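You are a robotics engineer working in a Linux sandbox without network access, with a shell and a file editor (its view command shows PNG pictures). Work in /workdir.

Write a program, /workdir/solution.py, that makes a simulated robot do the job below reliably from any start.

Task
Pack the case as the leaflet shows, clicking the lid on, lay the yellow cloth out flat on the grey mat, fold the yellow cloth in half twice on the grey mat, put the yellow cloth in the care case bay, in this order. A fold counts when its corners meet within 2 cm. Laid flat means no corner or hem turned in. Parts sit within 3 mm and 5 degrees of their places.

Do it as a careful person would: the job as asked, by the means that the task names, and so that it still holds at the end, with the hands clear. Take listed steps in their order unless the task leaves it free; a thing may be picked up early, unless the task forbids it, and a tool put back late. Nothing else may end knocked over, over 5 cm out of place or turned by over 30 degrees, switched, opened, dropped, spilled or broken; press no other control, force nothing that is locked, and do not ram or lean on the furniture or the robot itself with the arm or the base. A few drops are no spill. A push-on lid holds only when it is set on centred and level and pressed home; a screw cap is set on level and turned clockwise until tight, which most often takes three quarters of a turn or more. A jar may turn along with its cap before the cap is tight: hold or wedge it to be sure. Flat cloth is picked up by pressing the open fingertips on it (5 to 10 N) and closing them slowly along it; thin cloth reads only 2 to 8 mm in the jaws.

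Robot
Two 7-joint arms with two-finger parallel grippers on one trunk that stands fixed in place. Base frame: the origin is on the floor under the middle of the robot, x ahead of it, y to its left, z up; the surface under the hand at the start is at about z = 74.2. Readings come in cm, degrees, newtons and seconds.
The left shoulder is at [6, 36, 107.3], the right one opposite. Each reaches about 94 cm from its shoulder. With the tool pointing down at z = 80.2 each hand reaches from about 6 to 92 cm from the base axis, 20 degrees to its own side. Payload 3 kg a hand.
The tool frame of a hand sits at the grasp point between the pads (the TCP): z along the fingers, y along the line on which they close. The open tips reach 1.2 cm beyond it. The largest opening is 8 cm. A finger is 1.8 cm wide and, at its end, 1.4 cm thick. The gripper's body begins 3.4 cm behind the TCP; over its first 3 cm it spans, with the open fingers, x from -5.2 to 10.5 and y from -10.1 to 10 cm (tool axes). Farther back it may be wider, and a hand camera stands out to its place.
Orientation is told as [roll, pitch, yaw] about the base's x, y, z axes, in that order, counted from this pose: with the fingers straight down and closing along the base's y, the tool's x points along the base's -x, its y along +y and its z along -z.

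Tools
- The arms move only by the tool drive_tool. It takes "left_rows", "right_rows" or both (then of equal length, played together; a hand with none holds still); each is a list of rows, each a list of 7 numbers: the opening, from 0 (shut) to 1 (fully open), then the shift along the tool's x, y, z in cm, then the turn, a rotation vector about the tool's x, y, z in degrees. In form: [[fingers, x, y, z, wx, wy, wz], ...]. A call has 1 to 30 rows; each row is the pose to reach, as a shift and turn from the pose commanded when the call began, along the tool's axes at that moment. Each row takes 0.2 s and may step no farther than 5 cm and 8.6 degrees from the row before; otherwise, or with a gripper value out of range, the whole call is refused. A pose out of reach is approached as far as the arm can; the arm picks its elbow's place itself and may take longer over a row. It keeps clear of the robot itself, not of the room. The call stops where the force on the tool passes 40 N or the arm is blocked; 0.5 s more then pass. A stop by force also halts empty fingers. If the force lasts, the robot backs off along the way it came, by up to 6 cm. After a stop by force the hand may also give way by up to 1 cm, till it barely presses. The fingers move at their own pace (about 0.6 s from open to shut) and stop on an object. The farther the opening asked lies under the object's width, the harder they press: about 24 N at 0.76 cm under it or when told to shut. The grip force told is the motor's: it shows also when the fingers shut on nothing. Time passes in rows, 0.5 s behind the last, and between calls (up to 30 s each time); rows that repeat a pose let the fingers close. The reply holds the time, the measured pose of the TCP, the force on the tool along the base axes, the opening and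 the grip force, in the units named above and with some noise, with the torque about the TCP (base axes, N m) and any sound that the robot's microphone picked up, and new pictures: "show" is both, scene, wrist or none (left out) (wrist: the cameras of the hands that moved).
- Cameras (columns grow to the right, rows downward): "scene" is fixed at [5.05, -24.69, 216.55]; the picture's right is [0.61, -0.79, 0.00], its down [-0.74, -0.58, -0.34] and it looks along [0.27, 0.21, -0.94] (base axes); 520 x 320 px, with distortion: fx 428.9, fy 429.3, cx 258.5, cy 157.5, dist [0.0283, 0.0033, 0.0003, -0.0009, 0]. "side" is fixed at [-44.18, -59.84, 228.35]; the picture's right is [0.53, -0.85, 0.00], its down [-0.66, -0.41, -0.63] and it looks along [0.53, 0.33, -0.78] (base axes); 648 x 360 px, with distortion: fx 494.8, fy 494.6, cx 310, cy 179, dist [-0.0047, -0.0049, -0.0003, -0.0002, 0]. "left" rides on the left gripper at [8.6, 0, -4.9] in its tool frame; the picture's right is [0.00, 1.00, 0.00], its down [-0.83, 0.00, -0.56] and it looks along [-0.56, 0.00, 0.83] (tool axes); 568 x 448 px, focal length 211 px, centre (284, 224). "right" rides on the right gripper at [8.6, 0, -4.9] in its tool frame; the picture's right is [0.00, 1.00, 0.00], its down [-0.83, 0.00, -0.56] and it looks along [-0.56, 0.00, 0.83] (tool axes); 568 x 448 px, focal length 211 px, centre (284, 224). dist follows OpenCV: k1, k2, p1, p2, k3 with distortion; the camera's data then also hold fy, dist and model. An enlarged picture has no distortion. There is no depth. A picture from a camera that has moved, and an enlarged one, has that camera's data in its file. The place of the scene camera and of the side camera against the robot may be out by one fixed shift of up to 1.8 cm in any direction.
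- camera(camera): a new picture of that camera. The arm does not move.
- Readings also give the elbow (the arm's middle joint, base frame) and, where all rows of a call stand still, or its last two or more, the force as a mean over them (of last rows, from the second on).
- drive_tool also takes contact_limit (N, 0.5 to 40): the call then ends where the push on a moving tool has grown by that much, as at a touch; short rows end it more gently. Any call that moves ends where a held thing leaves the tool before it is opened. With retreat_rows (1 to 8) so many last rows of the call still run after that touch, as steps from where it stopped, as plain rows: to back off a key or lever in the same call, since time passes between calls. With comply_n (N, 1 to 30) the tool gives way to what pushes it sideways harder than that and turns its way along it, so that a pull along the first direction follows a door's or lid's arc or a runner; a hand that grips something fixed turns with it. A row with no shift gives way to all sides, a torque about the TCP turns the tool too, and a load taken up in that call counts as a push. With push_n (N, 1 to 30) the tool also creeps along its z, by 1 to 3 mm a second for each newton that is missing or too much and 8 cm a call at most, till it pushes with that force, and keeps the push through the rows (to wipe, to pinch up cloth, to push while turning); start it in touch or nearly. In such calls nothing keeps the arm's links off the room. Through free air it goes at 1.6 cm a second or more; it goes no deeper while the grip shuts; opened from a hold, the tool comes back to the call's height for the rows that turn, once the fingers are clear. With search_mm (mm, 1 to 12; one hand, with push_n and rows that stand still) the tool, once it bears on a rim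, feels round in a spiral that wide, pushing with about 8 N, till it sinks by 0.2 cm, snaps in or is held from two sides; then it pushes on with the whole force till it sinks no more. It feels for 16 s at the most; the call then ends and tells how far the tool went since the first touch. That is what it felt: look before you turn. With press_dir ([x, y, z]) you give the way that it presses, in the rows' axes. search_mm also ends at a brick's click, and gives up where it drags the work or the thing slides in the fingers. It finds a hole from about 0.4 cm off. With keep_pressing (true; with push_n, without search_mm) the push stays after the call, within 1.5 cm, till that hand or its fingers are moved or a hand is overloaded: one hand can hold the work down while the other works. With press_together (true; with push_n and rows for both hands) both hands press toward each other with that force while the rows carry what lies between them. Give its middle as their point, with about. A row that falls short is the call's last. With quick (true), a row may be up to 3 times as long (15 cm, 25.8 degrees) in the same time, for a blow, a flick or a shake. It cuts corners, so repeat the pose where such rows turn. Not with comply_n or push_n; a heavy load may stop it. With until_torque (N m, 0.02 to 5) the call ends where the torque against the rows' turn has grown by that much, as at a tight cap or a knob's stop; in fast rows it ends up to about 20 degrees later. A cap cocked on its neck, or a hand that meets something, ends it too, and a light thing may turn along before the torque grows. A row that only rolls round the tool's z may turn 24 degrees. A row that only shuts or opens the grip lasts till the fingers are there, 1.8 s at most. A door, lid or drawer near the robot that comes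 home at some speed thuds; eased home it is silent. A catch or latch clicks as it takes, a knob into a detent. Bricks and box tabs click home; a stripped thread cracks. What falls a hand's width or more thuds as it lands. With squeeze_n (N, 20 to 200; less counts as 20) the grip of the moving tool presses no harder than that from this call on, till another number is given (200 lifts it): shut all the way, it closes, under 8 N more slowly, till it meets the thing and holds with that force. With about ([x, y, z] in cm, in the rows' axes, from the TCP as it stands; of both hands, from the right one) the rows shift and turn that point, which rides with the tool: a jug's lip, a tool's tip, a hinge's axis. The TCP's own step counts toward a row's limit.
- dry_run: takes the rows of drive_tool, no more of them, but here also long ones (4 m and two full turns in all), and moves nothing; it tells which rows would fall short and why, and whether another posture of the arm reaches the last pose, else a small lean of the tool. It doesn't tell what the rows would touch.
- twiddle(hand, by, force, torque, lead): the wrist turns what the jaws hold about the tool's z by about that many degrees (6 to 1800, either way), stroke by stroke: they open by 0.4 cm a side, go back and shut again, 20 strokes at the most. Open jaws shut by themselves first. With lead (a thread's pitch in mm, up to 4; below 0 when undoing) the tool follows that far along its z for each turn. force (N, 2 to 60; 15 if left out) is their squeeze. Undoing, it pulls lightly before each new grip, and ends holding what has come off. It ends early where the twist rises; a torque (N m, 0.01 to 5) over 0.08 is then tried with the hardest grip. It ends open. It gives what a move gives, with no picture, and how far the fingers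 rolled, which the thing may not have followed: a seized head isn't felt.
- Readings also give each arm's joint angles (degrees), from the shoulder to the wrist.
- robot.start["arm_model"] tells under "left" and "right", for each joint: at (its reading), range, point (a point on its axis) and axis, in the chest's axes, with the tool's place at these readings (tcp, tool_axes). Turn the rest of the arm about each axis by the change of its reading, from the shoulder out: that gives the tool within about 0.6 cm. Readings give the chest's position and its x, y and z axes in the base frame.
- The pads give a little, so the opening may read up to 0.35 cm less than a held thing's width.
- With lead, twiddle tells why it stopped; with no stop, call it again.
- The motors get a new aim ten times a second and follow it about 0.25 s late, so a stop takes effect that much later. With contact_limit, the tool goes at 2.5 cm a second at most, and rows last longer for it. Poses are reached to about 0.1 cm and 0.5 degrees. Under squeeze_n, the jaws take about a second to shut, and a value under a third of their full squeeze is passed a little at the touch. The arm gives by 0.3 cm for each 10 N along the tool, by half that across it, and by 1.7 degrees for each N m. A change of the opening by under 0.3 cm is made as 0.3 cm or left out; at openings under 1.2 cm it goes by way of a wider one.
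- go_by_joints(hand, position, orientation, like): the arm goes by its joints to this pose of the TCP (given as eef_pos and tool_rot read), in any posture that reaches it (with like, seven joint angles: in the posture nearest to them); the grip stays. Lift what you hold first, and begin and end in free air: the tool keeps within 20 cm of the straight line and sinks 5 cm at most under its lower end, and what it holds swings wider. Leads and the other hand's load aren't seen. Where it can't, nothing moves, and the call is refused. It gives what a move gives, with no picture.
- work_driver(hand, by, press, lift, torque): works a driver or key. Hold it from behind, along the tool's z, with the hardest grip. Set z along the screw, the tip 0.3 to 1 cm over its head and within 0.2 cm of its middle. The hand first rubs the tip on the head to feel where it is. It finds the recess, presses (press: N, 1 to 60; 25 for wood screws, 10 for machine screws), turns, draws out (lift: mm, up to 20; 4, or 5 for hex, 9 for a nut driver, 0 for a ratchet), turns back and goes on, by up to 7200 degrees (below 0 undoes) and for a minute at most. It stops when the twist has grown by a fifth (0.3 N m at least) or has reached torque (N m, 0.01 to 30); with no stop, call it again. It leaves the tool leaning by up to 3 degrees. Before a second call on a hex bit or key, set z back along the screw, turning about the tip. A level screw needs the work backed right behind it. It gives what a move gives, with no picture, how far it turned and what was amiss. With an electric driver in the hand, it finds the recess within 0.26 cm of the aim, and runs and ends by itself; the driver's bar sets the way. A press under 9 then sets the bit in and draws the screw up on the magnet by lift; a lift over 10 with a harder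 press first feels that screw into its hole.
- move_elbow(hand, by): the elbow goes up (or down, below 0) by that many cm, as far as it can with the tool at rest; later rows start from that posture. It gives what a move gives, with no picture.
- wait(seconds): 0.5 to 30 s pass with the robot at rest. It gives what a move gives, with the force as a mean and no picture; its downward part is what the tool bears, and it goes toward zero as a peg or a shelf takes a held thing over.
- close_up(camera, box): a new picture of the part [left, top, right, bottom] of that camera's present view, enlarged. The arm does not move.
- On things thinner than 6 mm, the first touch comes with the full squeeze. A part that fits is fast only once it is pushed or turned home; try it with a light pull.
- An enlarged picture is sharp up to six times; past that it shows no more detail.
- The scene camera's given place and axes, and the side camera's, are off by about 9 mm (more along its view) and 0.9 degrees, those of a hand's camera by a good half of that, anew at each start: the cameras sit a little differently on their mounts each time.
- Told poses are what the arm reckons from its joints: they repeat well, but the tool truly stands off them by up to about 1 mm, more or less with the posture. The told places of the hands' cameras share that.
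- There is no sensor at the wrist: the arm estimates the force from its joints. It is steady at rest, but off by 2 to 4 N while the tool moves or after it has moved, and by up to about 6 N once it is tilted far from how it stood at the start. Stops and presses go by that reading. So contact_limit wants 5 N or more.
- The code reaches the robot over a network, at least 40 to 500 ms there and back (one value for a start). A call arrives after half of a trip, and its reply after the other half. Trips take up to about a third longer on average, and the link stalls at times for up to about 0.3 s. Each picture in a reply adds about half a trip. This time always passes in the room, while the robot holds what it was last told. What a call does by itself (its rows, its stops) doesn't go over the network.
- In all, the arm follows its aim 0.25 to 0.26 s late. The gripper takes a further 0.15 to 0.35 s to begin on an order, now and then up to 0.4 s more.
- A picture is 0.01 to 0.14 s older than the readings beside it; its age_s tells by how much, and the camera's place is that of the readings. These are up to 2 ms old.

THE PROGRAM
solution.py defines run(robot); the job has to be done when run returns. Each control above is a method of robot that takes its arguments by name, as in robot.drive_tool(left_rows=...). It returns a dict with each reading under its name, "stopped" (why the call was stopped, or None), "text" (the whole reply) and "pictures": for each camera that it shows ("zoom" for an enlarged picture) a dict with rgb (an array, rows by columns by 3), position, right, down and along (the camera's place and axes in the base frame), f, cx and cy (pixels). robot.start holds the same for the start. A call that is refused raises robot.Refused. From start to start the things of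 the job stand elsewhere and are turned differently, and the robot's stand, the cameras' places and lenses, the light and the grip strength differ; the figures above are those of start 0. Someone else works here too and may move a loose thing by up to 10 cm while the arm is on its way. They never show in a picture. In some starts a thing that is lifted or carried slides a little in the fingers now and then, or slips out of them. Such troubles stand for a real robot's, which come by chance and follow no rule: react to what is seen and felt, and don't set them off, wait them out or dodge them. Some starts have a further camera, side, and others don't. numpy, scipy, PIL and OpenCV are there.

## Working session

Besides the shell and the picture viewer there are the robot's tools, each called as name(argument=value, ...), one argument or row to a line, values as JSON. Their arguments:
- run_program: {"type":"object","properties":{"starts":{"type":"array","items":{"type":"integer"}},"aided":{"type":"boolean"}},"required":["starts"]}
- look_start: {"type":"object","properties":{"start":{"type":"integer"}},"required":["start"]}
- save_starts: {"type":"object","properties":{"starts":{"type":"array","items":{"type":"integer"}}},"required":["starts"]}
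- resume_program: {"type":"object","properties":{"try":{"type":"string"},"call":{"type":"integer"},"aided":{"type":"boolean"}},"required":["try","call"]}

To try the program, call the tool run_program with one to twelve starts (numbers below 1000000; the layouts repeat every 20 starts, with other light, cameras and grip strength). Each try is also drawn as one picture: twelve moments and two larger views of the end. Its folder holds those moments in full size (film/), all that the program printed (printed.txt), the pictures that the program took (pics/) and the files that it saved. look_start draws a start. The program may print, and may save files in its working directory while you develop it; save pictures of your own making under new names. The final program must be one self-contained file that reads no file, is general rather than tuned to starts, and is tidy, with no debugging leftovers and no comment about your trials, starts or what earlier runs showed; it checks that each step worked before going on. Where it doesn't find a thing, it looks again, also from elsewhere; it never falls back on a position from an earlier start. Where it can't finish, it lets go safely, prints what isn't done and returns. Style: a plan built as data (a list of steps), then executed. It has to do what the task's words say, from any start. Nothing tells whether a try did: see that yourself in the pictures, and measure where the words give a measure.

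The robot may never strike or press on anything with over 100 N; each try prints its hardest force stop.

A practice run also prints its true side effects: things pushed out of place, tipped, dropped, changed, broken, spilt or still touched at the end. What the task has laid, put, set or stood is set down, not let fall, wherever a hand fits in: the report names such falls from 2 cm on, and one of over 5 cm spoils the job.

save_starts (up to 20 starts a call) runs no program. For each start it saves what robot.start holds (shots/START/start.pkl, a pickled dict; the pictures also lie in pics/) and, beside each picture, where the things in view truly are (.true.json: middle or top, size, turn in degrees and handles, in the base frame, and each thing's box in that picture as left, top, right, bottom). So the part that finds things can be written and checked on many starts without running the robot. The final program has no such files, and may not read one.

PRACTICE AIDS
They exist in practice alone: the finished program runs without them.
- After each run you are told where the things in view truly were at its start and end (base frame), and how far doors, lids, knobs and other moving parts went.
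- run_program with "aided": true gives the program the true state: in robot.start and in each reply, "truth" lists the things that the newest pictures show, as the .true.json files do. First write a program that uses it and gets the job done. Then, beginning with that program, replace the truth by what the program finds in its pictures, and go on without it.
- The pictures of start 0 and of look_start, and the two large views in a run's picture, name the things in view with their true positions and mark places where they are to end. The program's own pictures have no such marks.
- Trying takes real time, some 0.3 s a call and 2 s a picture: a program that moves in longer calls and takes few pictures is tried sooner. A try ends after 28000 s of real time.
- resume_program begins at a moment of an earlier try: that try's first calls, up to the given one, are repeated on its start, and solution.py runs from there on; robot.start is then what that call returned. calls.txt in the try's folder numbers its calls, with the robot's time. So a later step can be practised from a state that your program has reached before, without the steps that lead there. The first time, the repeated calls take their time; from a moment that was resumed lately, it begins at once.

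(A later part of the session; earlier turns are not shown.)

```bash
cd /workdir; cat src/s70_spread.py src/s80_fold.py
```

```text
# ---------------------------------------------------------------- the job: laying the cloth out flat

INSET = 2.4  # how far from its tip a corner is pinched
# Ways to pinch a corner: (inset, opening, turn of the jaws from closing along the diagonal).
PINCHES = ((INSET, GATHER, 0.0), (3.4, 4.6, -90.0), (3.0, 4.4, -45.0))


class Spreader:
    """Opens the cloth up and lays it out on the mat.

    Cloth that is drawn over the table trails its farthest corner, flat and alone. That gives one corner;
    held there and near the opposite one, it trails a neighbouring one. Held by two neighbours, it is laid out and smoothed.
    """

    def __init__(self, draper):
        self.draper, self.bench, self.rig = draper, draper.bench, draper.rig
        self.chance = np.random.default_rng(0)
        self.setbacks = 0
        self.twist = {}  # hand -> its yaw less the bearing in which the held corner points

    @property
    def middle(self):
        """Where the middle of the flat cloth belongs: on the mat, a little away from the case."""
        return self.bench.mat.world(0.0, 1.2)

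    @property
    def open_ground(self):
        """A place beside the case and before the leaflet that both hands reach well."""
        x, y = self.bench.mat.origin
        return np.array([np.clip(50, x - 10, x + 4), np.clip(-2, y + 10, y + 20)])

    # judging

    def lies_flat(self, outline):
        """Whether the outline is a square on the mat, with whole corners and straight hems."""
        corners = outline.corners()
        pairs = list(zip(corners, corners[1:] + corners[:1]))
        sides = [np.linalg.norm(a.xy - b.xy) for a, b in pairs]
        bends = [outline.bend(a, b) for a, b in pairs]
        out = np.abs(self.bench.mat.local([corner.xy for corner in corners])).max()
        note("flat?", outline.area, np.array(sides), np.array([c.flaw for c in corners]), np.array(bends), out)
        return (outline.whole and outline.area > 0.975 * CLOTH_SIDE ** 2 and min(sides) > CLOTH_SIDE - 1.2
                and max(corner.flaw for corner in corners) < 1 and max(bends) < 0.9 and out < MAT_SIDE / 2 - 0.3)

    @staticmethod
    def hems(outline):
        """For the near hem (-1) and the far one (1): its flaw, and its corner for each hand."""
        near_right, far_right, far_left, near_left = outline.corners()
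        flaws, corners = {}, {}
        for way, right, left in ((-1, near_right, near_left), (1, far_right, far_left)):
            across = left.xy - right.xy
            flaws[way] = max(right.flaw, left.flaw, (CLOTH_SIDE - np.linalg.norm(across)) / 2.5, abs(bearing(across) - 90) / 30)
            corners[way] = {"left": left, "right": right}
        return flaws, corners

    # steps

    def pinches(self, hand, tip, outward):
        """The ways in which the hand can pinch a tip that points along the bearing `outward`: (pose, opening)."""
        ways = []
        for inset, opening, swing in PINCHES:
            xy = tip - inset * heading(outward)
            yaws = self.rig.wrist_yaw(hand, xy, outward + SIDE[hand] * (swing + np.array([-90, 90])))
            ways += [(self.draper.touching(hand, xy, yaw), opening) for yaw in yaws if self.draper.can_touch(hand, xy, yaw)][:1]
        return ways

    def take(self, hand, tip, outward):
        """Pinches the cloth by a tip. Flat cloth may slide under a finger, so the jaws are turned for another go."""
        for touch, opening in self.pinches(hand, tip, outward):
            self.twist[hand] = touch[3] - outward
            note("   take", hand, wrap(self.twist[hand]), true_corner(tip))
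            if self.draper.pinch({hand: touch}, opening):
                return True
        return False

    def take_likeliest_corner(self, outline):
        """Pinches the tip of the heap that looks most like a corner, with the left hand if that reaches it."""
        tips = [(min(tip.flaw, 3.0), tip.xy, bearing(-tip.inward)) for tip in outline.tips()] + [(4.0, outline.centre, 0.0)]
        choices = [(flaw + self.chance.uniform(0, self.setbacks) + 10 * (hand == "right"), hand, xy, outward)
                   for flaw, xy, outward in tips for hand in HANDS if self.pinches(hand, xy, outward)]
        if not choices:
            raise Trouble("the cloth lies out of reach")
        return self.take(*min(choices, key=lambda choice: choice[0])[1:])

    def yaw_for(self, hand, xy, outward):
        """The yaw at which the held corner points along the bearing `outward`, or else against it."""
        yaw = self.rig.wrist_yaw(hand, xy, outward + self.twist[hand])
        return yaw if abs(yaw - self.rig.easy_yaw(hand, xy)) < 130 else self.rig.wrist_yaw(hand, xy, yaw, 180)

    def trail_out(self, hand):
        """Hangs the cloth from one hand and lays it along the open ground, toward the left."""
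        draper = self.draper
        end = self.open_ground + [0, 24 if hand == "left" else 20]
        yaw = self.yaw_for(hand, end, 90.0) if hand == "left" else 60.0
        self.bench.give_room(hand, end)
        start = self.rig.pose(hand)
        draper.last_seen = start[:2]
        if not draper.carry({hand: draper.aloft(hand, start[:2], max(start[2] - self.bench.mat_top, 30), start[3])}):
            return False
        draper.last_seen = self.open_ground + [0, 10]
        return (draper.drape(lambda short, height: {hand: draper.aloft(hand, end - [0, short], height, yaw)}, 40, 5, 4.0)
                and draper.carry({hand: draper.aloft(hand, end - [0, 2.5], 3.0, yaw)}))

    @staticmethod
    def trailing_corner(outline, way):
        """The point that reaches farthest along the bearing `way`, and the bearing in which it points."""
        tip = outline.tip(int(np.argmax(outline.points @ heading(way))))
        note("trailing", tip.xy, tip.angle, tip.crooked, true_corner(tip.xy))
        return tip.xy, way + np.clip(wrap(bearing(-tip.inward) - way), -50, 50)

    def look_behind(self, expected, yaw):
        """The outline of the trailing end, as the free right hand sees it; None if there is no cloth."""
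        try:
            return self.draper.outline_from("right", expected, 27, 17, yaw)
        except Trouble:
            return None

    def take_across(self):
        """With the cloth in one hand: gets a corner into the left hand, and a hem near the opposite corner into the right."""
        draper, rig = self.draper, self.rig
        for _ in range(4):
            hand, = self.bench.holding
            if not self.trail_out(hand):
                return False
            outline = self.look_behind(self.open_ground - [0, 11], 30) if hand == "left" else None
            if outline:
                corner, outward = self.trailing_corner(outline, -90)
                note("   length", np.linalg.norm(corner - rig.pose("left")[:2]))
                if np.linalg.norm(corner - rig.pose("left")[:2]) > 28.7:
                    hems = [outline.edge(outline.stretch(outline.nearest(corner), way, way)[0], 2.5) for way in (-6.5, 6.5)]
                    hem, inward = max(hems, key=lambda side: side[1][1])
                    outward += wrap(bearing(-inward) - outward) / 2
                    return self.take("right", hem + 1.6 * inward + INSET * heading(outward), outward)
            draper.release()
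            if not self.take("left", *self.trailing_corner(draper.survey(), -90)):
                return False
        return False

    def take_neighbour(self):
        """Lays the cloth down toward the robot, and moves the right hand's hold to the corner that then trails."""
        draper, rig = self.draper, self.rig
        span = np.linalg.norm((rig.pose("left") - rig.pose("right"))[:2]) + 0.5
        end = np.array([max(self.bench.mat.origin[0] - 16, 33), self.open_ground[1]])
        if not self.lay(end, -1, span, 25.0, 3.0, 0.0):
            return False
        draper.release(["right"])
        if not draper.carry({"left": draper.aloft("left", rig.pose("left")[:2] + [1.0, -1.0], 2.5, rig.pose("left")[3])}):
            return False
        outline = self.look_behind(end + [19, -3], 45)
        if not outline:
            return False
        corner, outward = self.trailing_corner(outline, 0)
        note("   apart", np.linalg.norm(corner - rig.pose("left")[:2]))
        return np.linalg.norm(corner - rig.pose("left")[:2]) > 21 and self.take("right", corner, outward)

    def lay(self, end, way, span, length, drag, toe):
        """Hangs the cloth between both hands and lays it down along x, the hands ending on either side of `end`.

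        `toe` is how far the held corners point ahead rather than sideways.
        """
        draper, rig = self.draper, self.rig
        ends = {hand: end + [0, SIDE[hand] * span / 2] for hand in HANDS}
        yaws = {hand: self.yaw_for(hand, ends[hand], SIDE[hand] * (90 - toe * way)) for hand in HANDS}

        def station(short, height):
            return {hand: draper.aloft(hand, ends[hand] - [way * short, 0], height, yaws[hand]) for hand in HANDS}

        draper.last_seen = end - [way * length / 2, 0]
        middle, across = (rig.pose("left") + rig.pose("right"))[:2] / 2, unit((rig.pose("left") - rig.pose("right"))[:2])
        lifted = {hand: draper.aloft(hand, middle + SIDE[hand] * span / 2 * across, 18, rig.pose(hand)[3]) for hand in HANDS}
        return draper.carry(lifted) and draper.drape(station, length, drag)

    def lay_out(self, way, span):
        """Lays the cloth, held by two neighbouring corners, out on the mat."""
        return self.lay(self.middle + [13.0 if way > 0 else -13.5, 0], way, span, CLOTH_SIDE - 2.0, 4.5, 45.0)

    def open_up(self, outline):
        """From any heap to the cloth lying roughly open on the mat. False if a step fails."""
        return (self.take_likeliest_corner(outline) and self.take_across() and self.take_neighbour()
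                and self.bench.holding == set(HANDS) and self.lay_out(1, 23.0))

    def lay_again(self, way, corners):
        """Takes the cloth by the corners of one hem and lays it out once more."""
        across = bearing(corners["left"].xy - corners["right"].xy) - 90
        if not all(self.take(hand, tip.xy, across + bearing([way, SIDE[hand]])) for hand, tip in corners.items()):
            return False
        return self.lay_out(way, max(np.linalg.norm((self.rig.pose("left") - self.rig.pose("right"))[:2]) - 0.5, 22.0))

    def smooth(self, way, corners, beyond):
        """Draws the corners of one hem apart, and to `beyond` past their places. The opposite hem unrolls behind."""
        inset = 1.9
        ends = {hand: self.middle + (CLOTH_SIDE / 2 - inset) * np.array([way, SIDE[hand]]) + [way * beyond, 0.3 * SIDE[hand]]
                for hand in HANDS}
        starts = {hand: tip.xy - inset * np.array([way, SIDE[hand]]) for hand, tip in corners.items()}
        for hand in HANDS:
            ends[hand][0] = way * max(way * ends[hand][0], way * starts[hand][0] + 1.0)
        pitch = {hand: max((self.rig.lean(hand, xy[hand], 0.0) for xy in (starts, ends)), key=abs) for hand in HANDS}
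        self.draper.slide({hand: self.draper.touching(hand, starts[hand], 0.0, pitch[hand]) for hand in HANDS}, ends)
        self.draper.last_seen = self.middle

    def iron(self, outline):
        """Sweeps corners that curl up outward, and presses them down. False if there is none."""
        draper, rig = self.draper, self.rig
        curled = [corner for corner in outline.corners() if np.linalg.norm(outline.apex(corner) - corner.xy) > 0.55]
        note("curl", np.array([np.linalg.norm(outline.apex(c) - c.xy) for c in outline.corners()]))
        for corner in curled:
            apex, outward = outline.apex(corner), unit(corner.xy - outline.centre)
            hand = "left" if outward[1] > 0 else "right"
            pitch = np.clip(rig.lean(hand, apex, 0.0), -30, 35)
            start, end = (draper.touching(hand, apex - inset * outward, 0.0, pitch) for inset in (5.0, 1.2))
            rig.opening[hand] = 0.0
            self.bench.give_room(hand, start)
            self.bench.fly(hand, raised(start, self.bench.table + 5))
            rig.go(hand, raised(start, start[2] + 0.5), raised(end, end[2] + 0.5), step=0.8)
            rig.play({hand: [rig.pose(hand)] * 12}, push_n=5)
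            draper.rise([hand], 6.0, step=2.5)
            cloth_note("   ironed")
        return bool(curled)

    def put_down(self):
        """After a step that failed: lays down what is still held, and lets go."""
        self.setbacks += 1
        if len(self.bench.holding) == 1 and self.rig.pose(*self.bench.holding)[2] > self.bench.table + 6:
            self.trail_out(*self.bench.holding)
        self.draper.release()

    def spread(self):
        """Lays the cloth out flat on the mat, and gives its outline."""
        draper = self.draper
        way, smoothed, ironed, laid_again = 1, 0, False, 0
        for _ in range(40):
            outline = draper.survey()
            cloth_note("spread")
            if self.lies_flat(outline) and smoothed > 1:
                if ironed or not self.iron(outline):
                    return outline
                ironed = True
                continue
            flaws, corners = self.hems(outline)
            best = min(flaws, key=flaws.get)
            share = outline.area / CLOTH_SIDE ** 2
            placed = np.abs(outline.centre - self.middle).max() < 8 and abs(outline.box().yaw) < 20
            note("   hem", flaws[-1], flaws[1], share, smoothed, laid_again)
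            if placed and share > 0.82 + 0.03 * smoothed and smoothed < 5:
                way = -way if smoothed else best if flaws[best] < 1.5 else way
                self.smooth(way, corners[way], 3.0 if flaws[-way] > 1 or not smoothed else 0.0)
                smoothed += 1
                continue
            smoothed, ironed = 0, False
            if flaws[best] < (3.0 if share > 0.8 else 1.2) and share > 0.6 and laid_again < 2:
                way, laid_again = best, laid_again + 1
                done = self.lay_again(way, corners[way])
            else:
                way, laid_again = 1, 0
                done = self.open_up(outline)
            if not done:
                note("step failed")
                self.put_down()
            draper.release()
        raise Trouble("the cloth could not be laid out flat")
# ---------------------------------------------------------------- the job: folding and stowing the cloth

TUNE = dict(bare=1.55, enough=1.05, cover=0.5, fold_in=0.5, splay=13.0, drag=3.5, roll=0.0, low=TIP + 1.2, depth=2.5, letgo=3.0, nudge=0.0)


class Folder:
    """Folds the cloth by lifting it along its middle line and laying it down with both halves trailing."""

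    def __init__(self, draper):
        self.draper, self.bench, self.rig = draper, draper.bench, draper.rig

    def lay_folded(self, end, way, yaws, splay=0.0, drag=3.0, low=TIP + 1.0, roll=0.0):
        """Lays the cloth down along `way`, the fold line between the hands ending at `end`."""
        draper, rig = self.draper, self.rig
        apart = (rig.pose("left") - rig.pose("right"))[:2]
        offset = left_of(way) * np.sign(apart @ left_of(way)) * np.linalg.norm(apart) / 2

        def station(short, height):
            return {hand: tilted(draper.aloft(hand, end - short * way + SIDE[hand] * offset, height, yaws[hand], splay),
                                 left_of(way), roll * (short < 5)) for hand in HANDS}

        draper.last_seen = end - way * CLOTH_SIDE / 4
        if not (draper.carry(station(CLOTH_SIDE / 3, 10.0)) and draper.drape(station, CLOTH_SIDE / 2, drag, low)):
            return False
        cloth_note("   laid")
        draper.release()
        return True

    def fold_once(self, outline):
        """Folds the flat cloth to a strip that runs along x, open to the left."""
        draper = self.draper
        near_right, far_right, far_left, near_left = (corner.xy for corner in outline.corners())
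        touches = {}
        for hand, ends in (("left", near_right + near_left), ("right", far_right + far_left)):
            edge, inward = outline.edge(ends / 2)
            touches[hand] = draper.touching(hand, edge + 1.3 * inward, wrap(bearing(inward), 180))
        return draper.pinch(touches) and self.lay_folded(self.bench.mat.world(0.0, -2.5), heading(-90), {"left": 0, "right": 0})

    def bare_lower_hem(self, hem, inward):
        """Fingertips drag only the layer that they touch, so the upper hem is slid a little off the lower one."""
        draper, z = self.draper, self.bench.mat_top + 0.15
        yaw, spring, bared, shift = bearing(inward), 0.4, 0.0, 0.0
        for attempt in range(4):
            picture = self.bench.view("left", at(hem, z), 13, yaw, 10, 6, straight_down=True)
            before, hem = hem, Outline(picture, hem, z, 8).edge(hem)[0]
            seen = bared_width(picture, hem, inward, z)
            bared = max(bared + shift - spring - (hem - before) @ inward, 0.0) if seen is None else seen
            cloth_note("   bared %.2f %.2f" % (shift, bared))
            if bared > TUNE["enough"] or attempt == 3:
                return hem
            shift, start = TUNE["bare"] - bared + spring, hem + (2.2 + bared) * inward
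            draper.slide({"left": draper.touching("left", start, yaw)}, {"left": start + shift * inward}, GATHER)

    def fold_again(self, outline):
        """Folds the strip to a packet that is open toward the robot and to the left."""
        draper = self.draper
        near_right, far_right, far_left, near_left = (corner.xy for corner in outline.corners())
        hem, inward = outline.edge((near_left + far_left) / 2)
        back, across = outline.edge((near_right + far_right) / 2)
        hem = self.bare_lower_hem(hem, inward)
        splay = TUNE["splay"]
        heel = 0.9 * np.cos(np.radians(splay)) - TIP * np.sin(np.radians(splay))
        touches = {"left": draper.touching("left", hem + (TUNE["cover"] + heel) * inward, bearing(inward), -splay),
                   "right": draper.touching("right", back + (TUNE["fold_in"] + heel) * across, bearing(across), -splay)}
        return draper.pinch(touches) and self.lay_folded(self.bench.mat.world(4.5, 3.0), heading(0), {"left": -90, "right": 90},
                                                         splay, TUNE["drag"], TUNE["low"], TUNE["roll"])

    @staticmethod
    def free_corner(outline):
        """Where the packet's two open sides meet, and the way out along its diagonal."""
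        box = outline.box()
        near = box.local(outline.points[np.linalg.norm(outline.points - outline.corners()[3].xy, axis=1) < 6.0])
        return box.world(near[:, 0].min(), near[:, 1].max()), heading(box.yaw + 135)

    def square_up(self, outline, depth):
        """Takes the packet's four free corners between the open fingers, just over the ground, and nudges them flush."""
        draper, rig, opening = self.draper, self.rig, 4.0
        corner, outward = self.free_corner(outline)
        contact = corner - (opening / 2 - 0.9) * outward
        yaw = rig.wrist_yaw("right", contact, bearing(outward))
        ahead = contact - depth * outward
        pitch = max((np.clip(rig.lean("right", xy, yaw), -30, 35) for xy in (contact + outward, ahead)), key=abs)
        start, end = (draper.touching("right", xy, yaw, pitch) + [0, 0, 0.15, 0, 0, 0] for xy in (contact + 0.8 * outward, ahead))
        rig.opening["right"] = opening
        self.bench.fly("right", raised(start, self.bench.table + 6))
        rig.go("right", start, step=0.5, rest=1, contact_limit=8)
        rig.go("right", end, step=0.5, rest=1)
        rig.go("right", start + 0.3 * (end - start), step=1.0, rest=1)
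        draper.rise(["right"], 6.0, step=2.0)
        cloth_note("   squared")

    def stow(self, outline):
        """Takes the packet by its four free corners and lays it into the bay, the same way up."""
        draper, bench, rig = self.draper, self.bench, self.rig
        corner, outward = self.free_corner(outline)
        depth = TUNE["depth"]
        if not draper.pinch({"right": draper.touching("right", corner - depth * outward, bearing(outward))}, 2 * depth + 2.4, True):
            return False
        way, length = heading(bench.case.yaw + 135), 18.5
        start, end = rig.pose("right"), bench.case.world(-9.0, 5.2)

        def arc(place, way, angle, tow):
            short = length * (1 - np.sin(np.radians(angle))) + tow * (1 - angle / 84)
            return draper.aloft("right", place - short * way, length * np.cos(np.radians(angle)) + 0.1, bearing(way) % 360)

        draper.last_seen = bench.mat.origin
        up = [arc(start[:2], outward, angle, -2.0) for angle in (75, 60, 45, 30, 15)]
        down = [arc(end, way, angle, 0.0) for angle in (10, 20, 32, 45, 60, 72, 84)]
        rig.go("right", *up, raised(up[-1], bench.table + length + 8), step=3.0, smooth=True)
        if not (draper.holds() and draper.carry({"right": raised(down[0], bench.table + length + 8)}, step=2.5)):
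            return False
        draper.last_seen = bench.case.world(BAY_MIDDLE, 0.0)
        cloth_note("   aloft")
        rig.go("right", *down, step=1.5, smooth=True, rest=1)
        cloth_note("   laid")
        rig.close_along(["right"], np.linspace(0.8, TUNE["letgo"], 5))
        if TUNE["nudge"]:
            rig.go("right", down[-1] - np.r_[TUNE["nudge"] * way, 0.1, 0, 0, 0], step=0.5, rest=1)
        draper.release(opening=TUNE["letgo"])
        return True
```

```bash
cd /workdir; cat dev/devhead.py dev/chead.py dev/full.py dev/mk.sh dev/lg.sh dev/sp.sh dev/lib.py dev/sheet.py
```

```text
import pickle, time
_T0=time.time(); _LOG=open('log.txt','w'); _RIG=[]
np.set_printoptions(precision=2,suppress=True,linewidth=200)
def note(*a):
    t=_RIG[0].state['clock'] if _RIG else 0
    print('%6.1f %4d'%(t,time.time()-_T0),*[round(float(x),2) if isinstance(x,(float,np.floating)) else (repr(x) if isinstance(x,str) and '\n' in x else x) for x in a],file=_LOG,flush=True)
_look=Rig.look; _N=[0]
def _keep(self,hand,*a,**k):
    p=_look(self,hand,*a,**k); _N[0]+=1
    q=Picture.__new__(Picture); q.__dict__.update(p.__dict__); d=dict(q.__dict__); d['rgb']=d['rgb'].astype(np.float16)
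    d.update(hand=hand,pose=self.pose(hand),width=self.width(hand),clock=self.state['clock'],truth=self.state.get('truth'))
    pickle.dump(d,open('look%03d.pkl'%_N[0],'wb')); note('   look',_N[0],hand)
    return p
Rig.look=_keep
_init=Rig.__init__
def _i(self,robot):
    if 'arm_model' not in robot.start: robot.start['arm_model']={h:{'point':[0,np.array([6,36*SIDE[h],0])]} for h in HANDS}
    _init(self,robot); _RIG[:]=[self]
Rig.__init__=_i
def truth(name):
    for t in _RIG[0].state.get('truth') or []:
        if t['name']==name: return t
_SEEN={}
def where(name):
    t=truth(name) or _SEEN.get(name)
    if not t: return np.full(3,np.nan)
    return np.array(t.get('centre') or t.get('top'),float)
def inhand(hand,part):
    r=_RIG[0]; p=r.pose(hand); tool=attitude(*p[3:]); t=truth(part.name)
    if not t: return None
    return 'true',(where(part.name)-p[:3])@tool-[0,0,part.grip-part.height/2],{k:v for k,v in t.items() if k in('tilt',)}
_play=Rig.play
def _p(self,tracks,**o):
    r=_play(self,tracks,**o)
    for t in self.state.get('truth') or []: _SEEN[t['name']]=t
    for l in self.state['text'].split('\n'):
        if l.startswith('heard'): note('   ',l,[k for k in self.state if 'hear' in k or 'sound' in k])
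    if r and ('changed by as much' not in r or max(np.linalg.norm(self.force(h)) for h in HANDS)>30): note('    STOP',r[:110],self.state.get(r))
    return r
Rig.play=_p

_ca=Rig.close_along
def _c(self,*a,**k):
    _ca(self,*a,**k)
    if self.state['stopped']: note('    STOP close',self.state['stopped'][:110])
Rig.close_along=_c
import glob
def restore(robot):
    """dev: a Bench as it was after packing, for resumed runs"""
    bench=Bench(robot); rig=bench.rig
    t=robot.camera(camera='scene')['truth']; T={x['name']:x for x in t}
    key=np.array(T['yellow cloth']['centre'][:2]); m=np.array((T['grey mat'].get('top') or T['grey mat']['centre'])[:2])
    best=None
    for f in glob.glob('/workdir/runs/0*/bench.pkl'):
        d=pickle.load(open(f,'rb')); run=f.split('/')[-2]
        if TRY and run!=TRY: continue
        e=np.linalg.norm(d['mat']['origin']-m)
        if best is None or e<best[0]: best=(e,d,run)
    d=best[1]; bench.table=d['table']; bench.mat=Frame(**d['mat']); bench.case=Frame(**d['case']); rig.mount=d['mount']; rig.grey=d['grey']
    bench.packed=list(PARTS); bench.feet={p:bench.seat(p) for p in PARTS}
    for h in HANDS: rig.opening[h]=0. if rig.state[h+'_grasp_force']>5 else rig.width(h)
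    bench.holding={h for h in HANDS if rig.opening[h]==0 and rig.width(h)>.08}
    note('restored',best[2],bench.mat); return bench
def cloth_truth(tag=None):
    t=truth('yellow cloth') or _SEEN.get('yellow cloth')
    if not t: return np.full((4,3),np.nan)
    if tag: note(tag,np.array(t['own_corners']).tolist(),'open',t['lies_open'],'top',t['top_z'])
    return np.array(t['own_corners'])
_SHOTS=[]
def _flush():
    n=len(_SHOTS); cols=4; S=320; M=np.zeros((-(-n//cols)*S,cols*S,3),np.uint8)
    for k,(im,tag) in enumerate(_SHOTS):
        im=cv2.resize(im,(S,S),interpolation=cv2.INTER_AREA); cv2.putText(im,'%d %s'%(k,tag),(3,14),0,0.5,(0,255,255),1); M[k//cols*S:k//cols*S+S,k%cols*S:k%cols*S+S]=im
    cv2.imwrite('shots.png',M[:,:,::-1])
def show_top(picture,centre,tag,half=21,z=74.3,marks=()):
    g=Grid(centre,half,320/2/half); im=np.ascontiguousarray(np.clip(np.nan_to_num(g.view(picture,z)),0,255).astype(np.uint8)[::-1,::-1])
    def px(xy): return tuple(int(round(v)) for v in (g.size-1-g.cells(xy))[::-1])
    for k,c in enumerate(cloth_truth()):
        if np.isfinite(c).all():
            u=px(picture.on_plane(picture.pixels(c),z)); cv2.circle(im,u,3,(255,0,0),1); cv2.putText(im,str(k),(u[0]+4,u[1]),0,0.4,(255,0,0),1)
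    for m in marks: cv2.drawMarker(im,px(m),(0,0,255),cv2.MARKER_CROSS,8,1)
    _SHOTS.append((im,tag)); _flush()
def snap(tag,target=None,r=20,cam='scene'):
    """dev: enlarged view of a fixed camera"""
    rig=_RIG[0]; robot=rig.robot
    if cam not in _CAM: _CAM[cam]=robot.camera(camera=cam)['pictures'][cam]
    p=_CAM[cam]; target=np.array(target if target is not None else (truth('yellow cloth') or _SEEN['yellow cloth'])['centre'],float)
    d=target-np.array(p['position']); z=d@p['along']; u=np.array([p['cx']+p['f']*(d@p['right'])/z,p['cy']+p['f']*(d@p['down'])/z]); k=r*p['f']/z
    H,W=p['rgb'].shape[:2]; u=np.clip(u,k,np.array([W,H])-k)
    o=robot.close_up(camera=cam,box=[int(u[0]-k),int(u[1]-k),int(u[0]+k),int(u[1]+k)])
    _SHOTS.append((np.ascontiguousarray(o['pictures']['zoom']['rgb']),tag)); _flush()
_CAM={}
def hand_snap(hand,tag,target=None,r=None):
    rig=_RIG[0]
    if target is None: im=rig.robot.camera(camera=hand)['pictures'][hand]['rgb']; im=im[:,60:-60]
    else:
        im=np.clip(np.nan_to_num(_look(rig,hand,target,r).rgb),0,255).astype(np.uint8); w=(im.shape[1]-im.shape[0])//2; im=im[:,w:im.shape[1]-w] if w>0 else im
    _SHOTS.append((np.ascontiguousarray(im),tag)); _flush()
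TRY=None
Picture.hide_=Picture.hide
def raw_snap(hand,*a,**k):
    Picture.hide=lambda *a:None
    try: _hs(hand,*a,**k)
    finally: Picture.hide=Picture.hide_
_hs=hand_snap; hand_snap=raw_snap
def variant():
    import os
    f='/workdir/dev/variant'; k=int(open(f).read()) if os.path.exists(f) else 0
    open(f,'w').write(str(k+1)); return k
def lean_place(dr,h,xy,z,yaw,tilt=None):
    p=dr.place(h,xy,z,yaw)
    return p if tilt is None else tilted(pose(xy,z,yaw),np.array(tilt,float))
def touch2(dr,P,extra=0.):
    rig=dr.rig; T=dr.bench.mat_top; top=T+12
    lift={h:TIP*np.cos(np.radians(np.hypot(*P[h][4:])))+.9*abs(np.sin(np.radians(np.hypot(*P[h][4:]))))*.6 for h in P}
    r=through(rig,{h:raised(rig.pose(h),max(top,rig.pose(h)[2])) for h in P},{h:raised(P[h],top) for h in P},{h:raised(P[h],T+lift[h]+2) for h in P},{h:raised(P[h],T+lift[h]+.45+extra) for h in P},step=4,rest=1)
    rig.play({h:[rig.pose(h)]*5 for h in P},push_n=4); return r,{h:(round(float(rig.pose(h)[2]-T-lift[h]),2),round(rig.force(h)[2])) for h in P}
def pinch2(dr,spots,opening=5.,push=8,rate=1.5,lift=1.0,tag='',shift=None):
    """spots: hand -> (xy, yaw[, tilt]); both at once"""
    bench,rig=dr.bench,dr.rig; T=bench.mat_top
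    for h in spots: rig.opening[h]=opening
    P={h:lean_place(dr,h,m[0],T+TIP,*m[1:]) for h,m in spots.items()}
    r,z=touch2(dr,P)
    if tag:
        for h in P: hand_snap(h,h+' touch',rig.pose(h)[:3]-[0,0,1],4.5)
    O=[*np.linspace(opening,0,2+int(rate*opening)),0,0,0,0]
    for h in P: rig.opening[h]=0
    def row(h,o):
        s=np.zeros(3) if not shift else at(shift[h],0.)@attitude(*rig.pose(h)[3:])*(1-o/opening)
        return [float(o)/8,*s.tolist(),0.,0.,0.]
    rig.state=rig.robot.drive_tool(**{h+'_rows':[row(h,o) for o in O] for h in P},push_n=push); w=[rig.width(h) for h in P]; st=rig.state['stopped']
    rig.play({h:[rig.pose(h)]*2 for h in P})
    rig.move({h:[raised(rig.pose(h),rig.pose(h)[2]+lift)] for h in P},step=1,rest=2)
    note('pinch2',tag,r,z,st,w,'->',[rig.width(h) for h in P]); return all(rig.width(h)>.09 for h in P)
def shifted(dr,base,d,z,keep=False):
    return {h:(np.r_[p[:2]+d,z,p[3:]] if keep else dr.place(h,p[:2]+d,z,p[3])) for h,p in base.items()}
def nudge(dr,h,xy,yaw,d,opening=5.,tilt=None,push=5,tag=''):
    rig=dr.rig; T=dr.bench.mat_top; rig.opening[h]=opening
    r,z=touch2(dr,{h:lean_place(dr,h,xy,T+TIP,yaw,tilt)})
    p=rig.pose(h); r=rig.go(h,np.r_[p[:2]+d,p[2:]],step=.5,rest=1,push_n=push)
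    rig.go(h,raised(rig.pose(h),T+6),step=2.,rest=1); note('nudge',z,r); return gaps('nudged '+tag)
def cloth_note(tag):
    t=truth('yellow cloth') or _SEEN.get('yellow cloth')
    if not t: return
    C=np.array(t['own_corners']); g={'%d%d'%(j,i):round(float(np.linalg.norm(C[i]-C[j])),1) for i in range(4) for j in range(i) if np.linalg.norm(C[i]-C[j])<6}
    note(tag,str((C-[0,0,74.2]).round(1).tolist()).replace(' ',''),t['lies_open'],round(t['top_z']-74.2,1),str(g).replace(' ','').replace("'",''))
def true_corner(xy):
    C=cloth_truth(); d=np.linalg.norm(C[:,:2]-xy,axis=1); return 'true %d %.1f'%(np.argmin(d),d.min()) if np.isfinite(d).all() else ''
def shown(picture,outline):
    ext=np.abs(outline.points-outline.centre).max()
    show_top(picture,outline.centre,'%d'%_RIG[0].state['clock'],11 if ext<10 else 21 if ext<19 else 26,marks=[t.xy for t in outline.tips()])
def dims(outline,tag):
    c=outline.corners(); P=list(zip(c,c[1:]+c[:1]))
    note(tag,'size',outline.size(),'area',outline.area,'sides',np.array([np.linalg.norm(a.xy-b.xy) for a,b in P]),'flaw',np.array([t.flaw for t in c]),'bend',np.array([outline.bend(a,b) for a,b in P]),np.array([t.xy for t in c]).round(1).tolist()); cloth_note(tag)
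def run(robot):
    bench=Bench(robot); pk=Packer(bench); dr=Draper(bench); sp=Spreader(dr); f=Folder(dr); rig=bench.rig
    k=int(abs(robot.start['left_eef_pos'][0])*100)%2; TUNE['nudge']=(0.,1.2)[k]; note('variant',k)
    survey=dr.survey
    def capped(*a):
        if rig.state['clock']>T0+CAP: raise Trouble('time cap')
        return survey(*a)
    dr.survey=capped; CAP=520
    try:
        bench.get_bearings(); bench.locate_case(); pk.survey()
        for part in PARTS: pk.pack(part)
        pickle.dump({'table':bench.table,'mat':bench.mat.__dict__,'case':bench.case.__dict__,'mount':bench.rig.mount,'grey':bench.rig.grey},open('bench.pkl','wb'))
        T0=rig.state['clock']; note('PACKED')
        o=sp.spread(); dims(o,'FLAT'); CAP=900
        if not f.fold_once(o): raise Trouble('fold 1')
        o=dr.survey(20); dims(o,'STRIP')
        if not f.fold_again(o): raise Trouble('fold 2')
        o=dr.survey(14); dims(o,'PACKET')
        f.square_up(o,2.8); o=dr.survey(14); dims(o,'SQUARED')
        if not f.stow(o): raise Trouble('stow')
        o=dr.survey(14); dims(o,'STOWED')
    except Trouble as e:
        note('TROUBLE',e); print('TROUBLE',e)
#!/bin/bash
# development build: sources + logging + an experiment's run()
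cd /workdir; cat src/s[0-8]*.py dev/devhead.py dev/chead.py $1 > solution.py; python3 -m py_compile solution.py; date
#!/bin/bash
# compact log view: lg.sh run [grep-pattern] 
grep -v "look " /workdir/runs/$1/log.txt | grep -E "${2:-.}" | sed "s/array//g; s/'true', //; s/  */ /g; s/stopped in row//; s/; the comm[a-z ,']*//; s/Frame(origin=//; s/np.float64//g" | awk '{$2=""; print}' | cut -c1-${3:-150}
#!/bin/bash
# compact view of the spreading
for d in /workdir/runs/$1_start${2:-*}; do echo "== $(basename $d)"; sed -n '/PACKED/,/FLAT/p' $d/log.txt | grep -E 'length|apart|failed|hem|pinch \[|STOP|take|LOST|FLAT size|curl' | sed -E "s/array//g; s/  */ /g; s/np.float64//g; s/[][(),'{}]//g; s/left/L/g; s/right/R/g; s/pinch [LR] /=/; s/take ([LR]) (-?[0-9]+)\.[0-9]+ true/\1\2 c/; s/CLOTH LOST ([LR]).* ([0-9]+)\.[0-9]+$/lost\2/; s/lost7[56]//; s/STOP.*: the ([a-z]+).*/STOP\1/; s/FLAT.*/FLAT/; s/length/len/; s/step failed/FAIL/" | awk '{$1="";$2=""; printf "%s|",$0}' | sed 's/  */ /g; s/| |/|/g; s/| =/=/g; s/c /c/g'; echo; done
import glob, pickle, sys
sys.path.insert(0,'/workdir/dev')
from util import *
def note(*a): print(*a)
_src=''.join(open(f).read() for f in sorted(glob.glob('/workdir/src/s[0-8]*.py')))
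exec(compile(_src,'solution_src','exec'))
np.set_printoptions(precision=2,suppress=True,linewidth=200)
def load_look(run,n):
    d=pickle.load(open('/workdir/runs/%s/look%03d.pkl'%(run,n),'rb'))
    p=Picture.__new__(Picture); p.__dict__.update(d); p.rgb=p.rgb.astype(np.float32)
    return p
def img(p,gain=1.0):
    return np.clip(np.nan_to_num(p.rgb)*gain,0,255).astype(np.uint8).copy()
def dots(im,uv,col=(0,255,255),r=1):
    for u in np.asarray(uv).reshape(-1,2):
        if np.isfinite(u).all() and np.abs(u).max()<1e4: cv2.circle(im,(int(round(u[0])),int(round(u[1]))),r,col,-1)
    return im
import sys,cv2,numpy as np,glob
# sheet.py cols size run1 run2 ... : all shots of these runs in one picture
cols,S=int(sys.argv[1]),int(sys.argv[2]); T=[]
for r in sys.argv[3:]:
    for f in sorted(glob.glob('/workdir/runs/%s*/shots.png'%r)):
        im=cv2.imread(f)
        for i in range(im.shape[0]//320):
            for j in range(4):
                t=im[i*320:i*320+320,j*320:j*320+320]
                if t.max()>0:
                    t=cv2.resize(t,(S,S),interpolation=cv2.INTER_AREA); cv2.putText(t,f.split('/')[-2].replace('start',''),(3,S-5),0,0.45,(255,255,255),1); T.append(t)
T+=[np.zeros((S,S,3),np.uint8)]*(-len(T)%cols)
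cv2.imwrite('/workdir/v/s.png',np.vstack([np.hstack(T[i:i+cols]) for i in range(0,len(T),cols)]))
```

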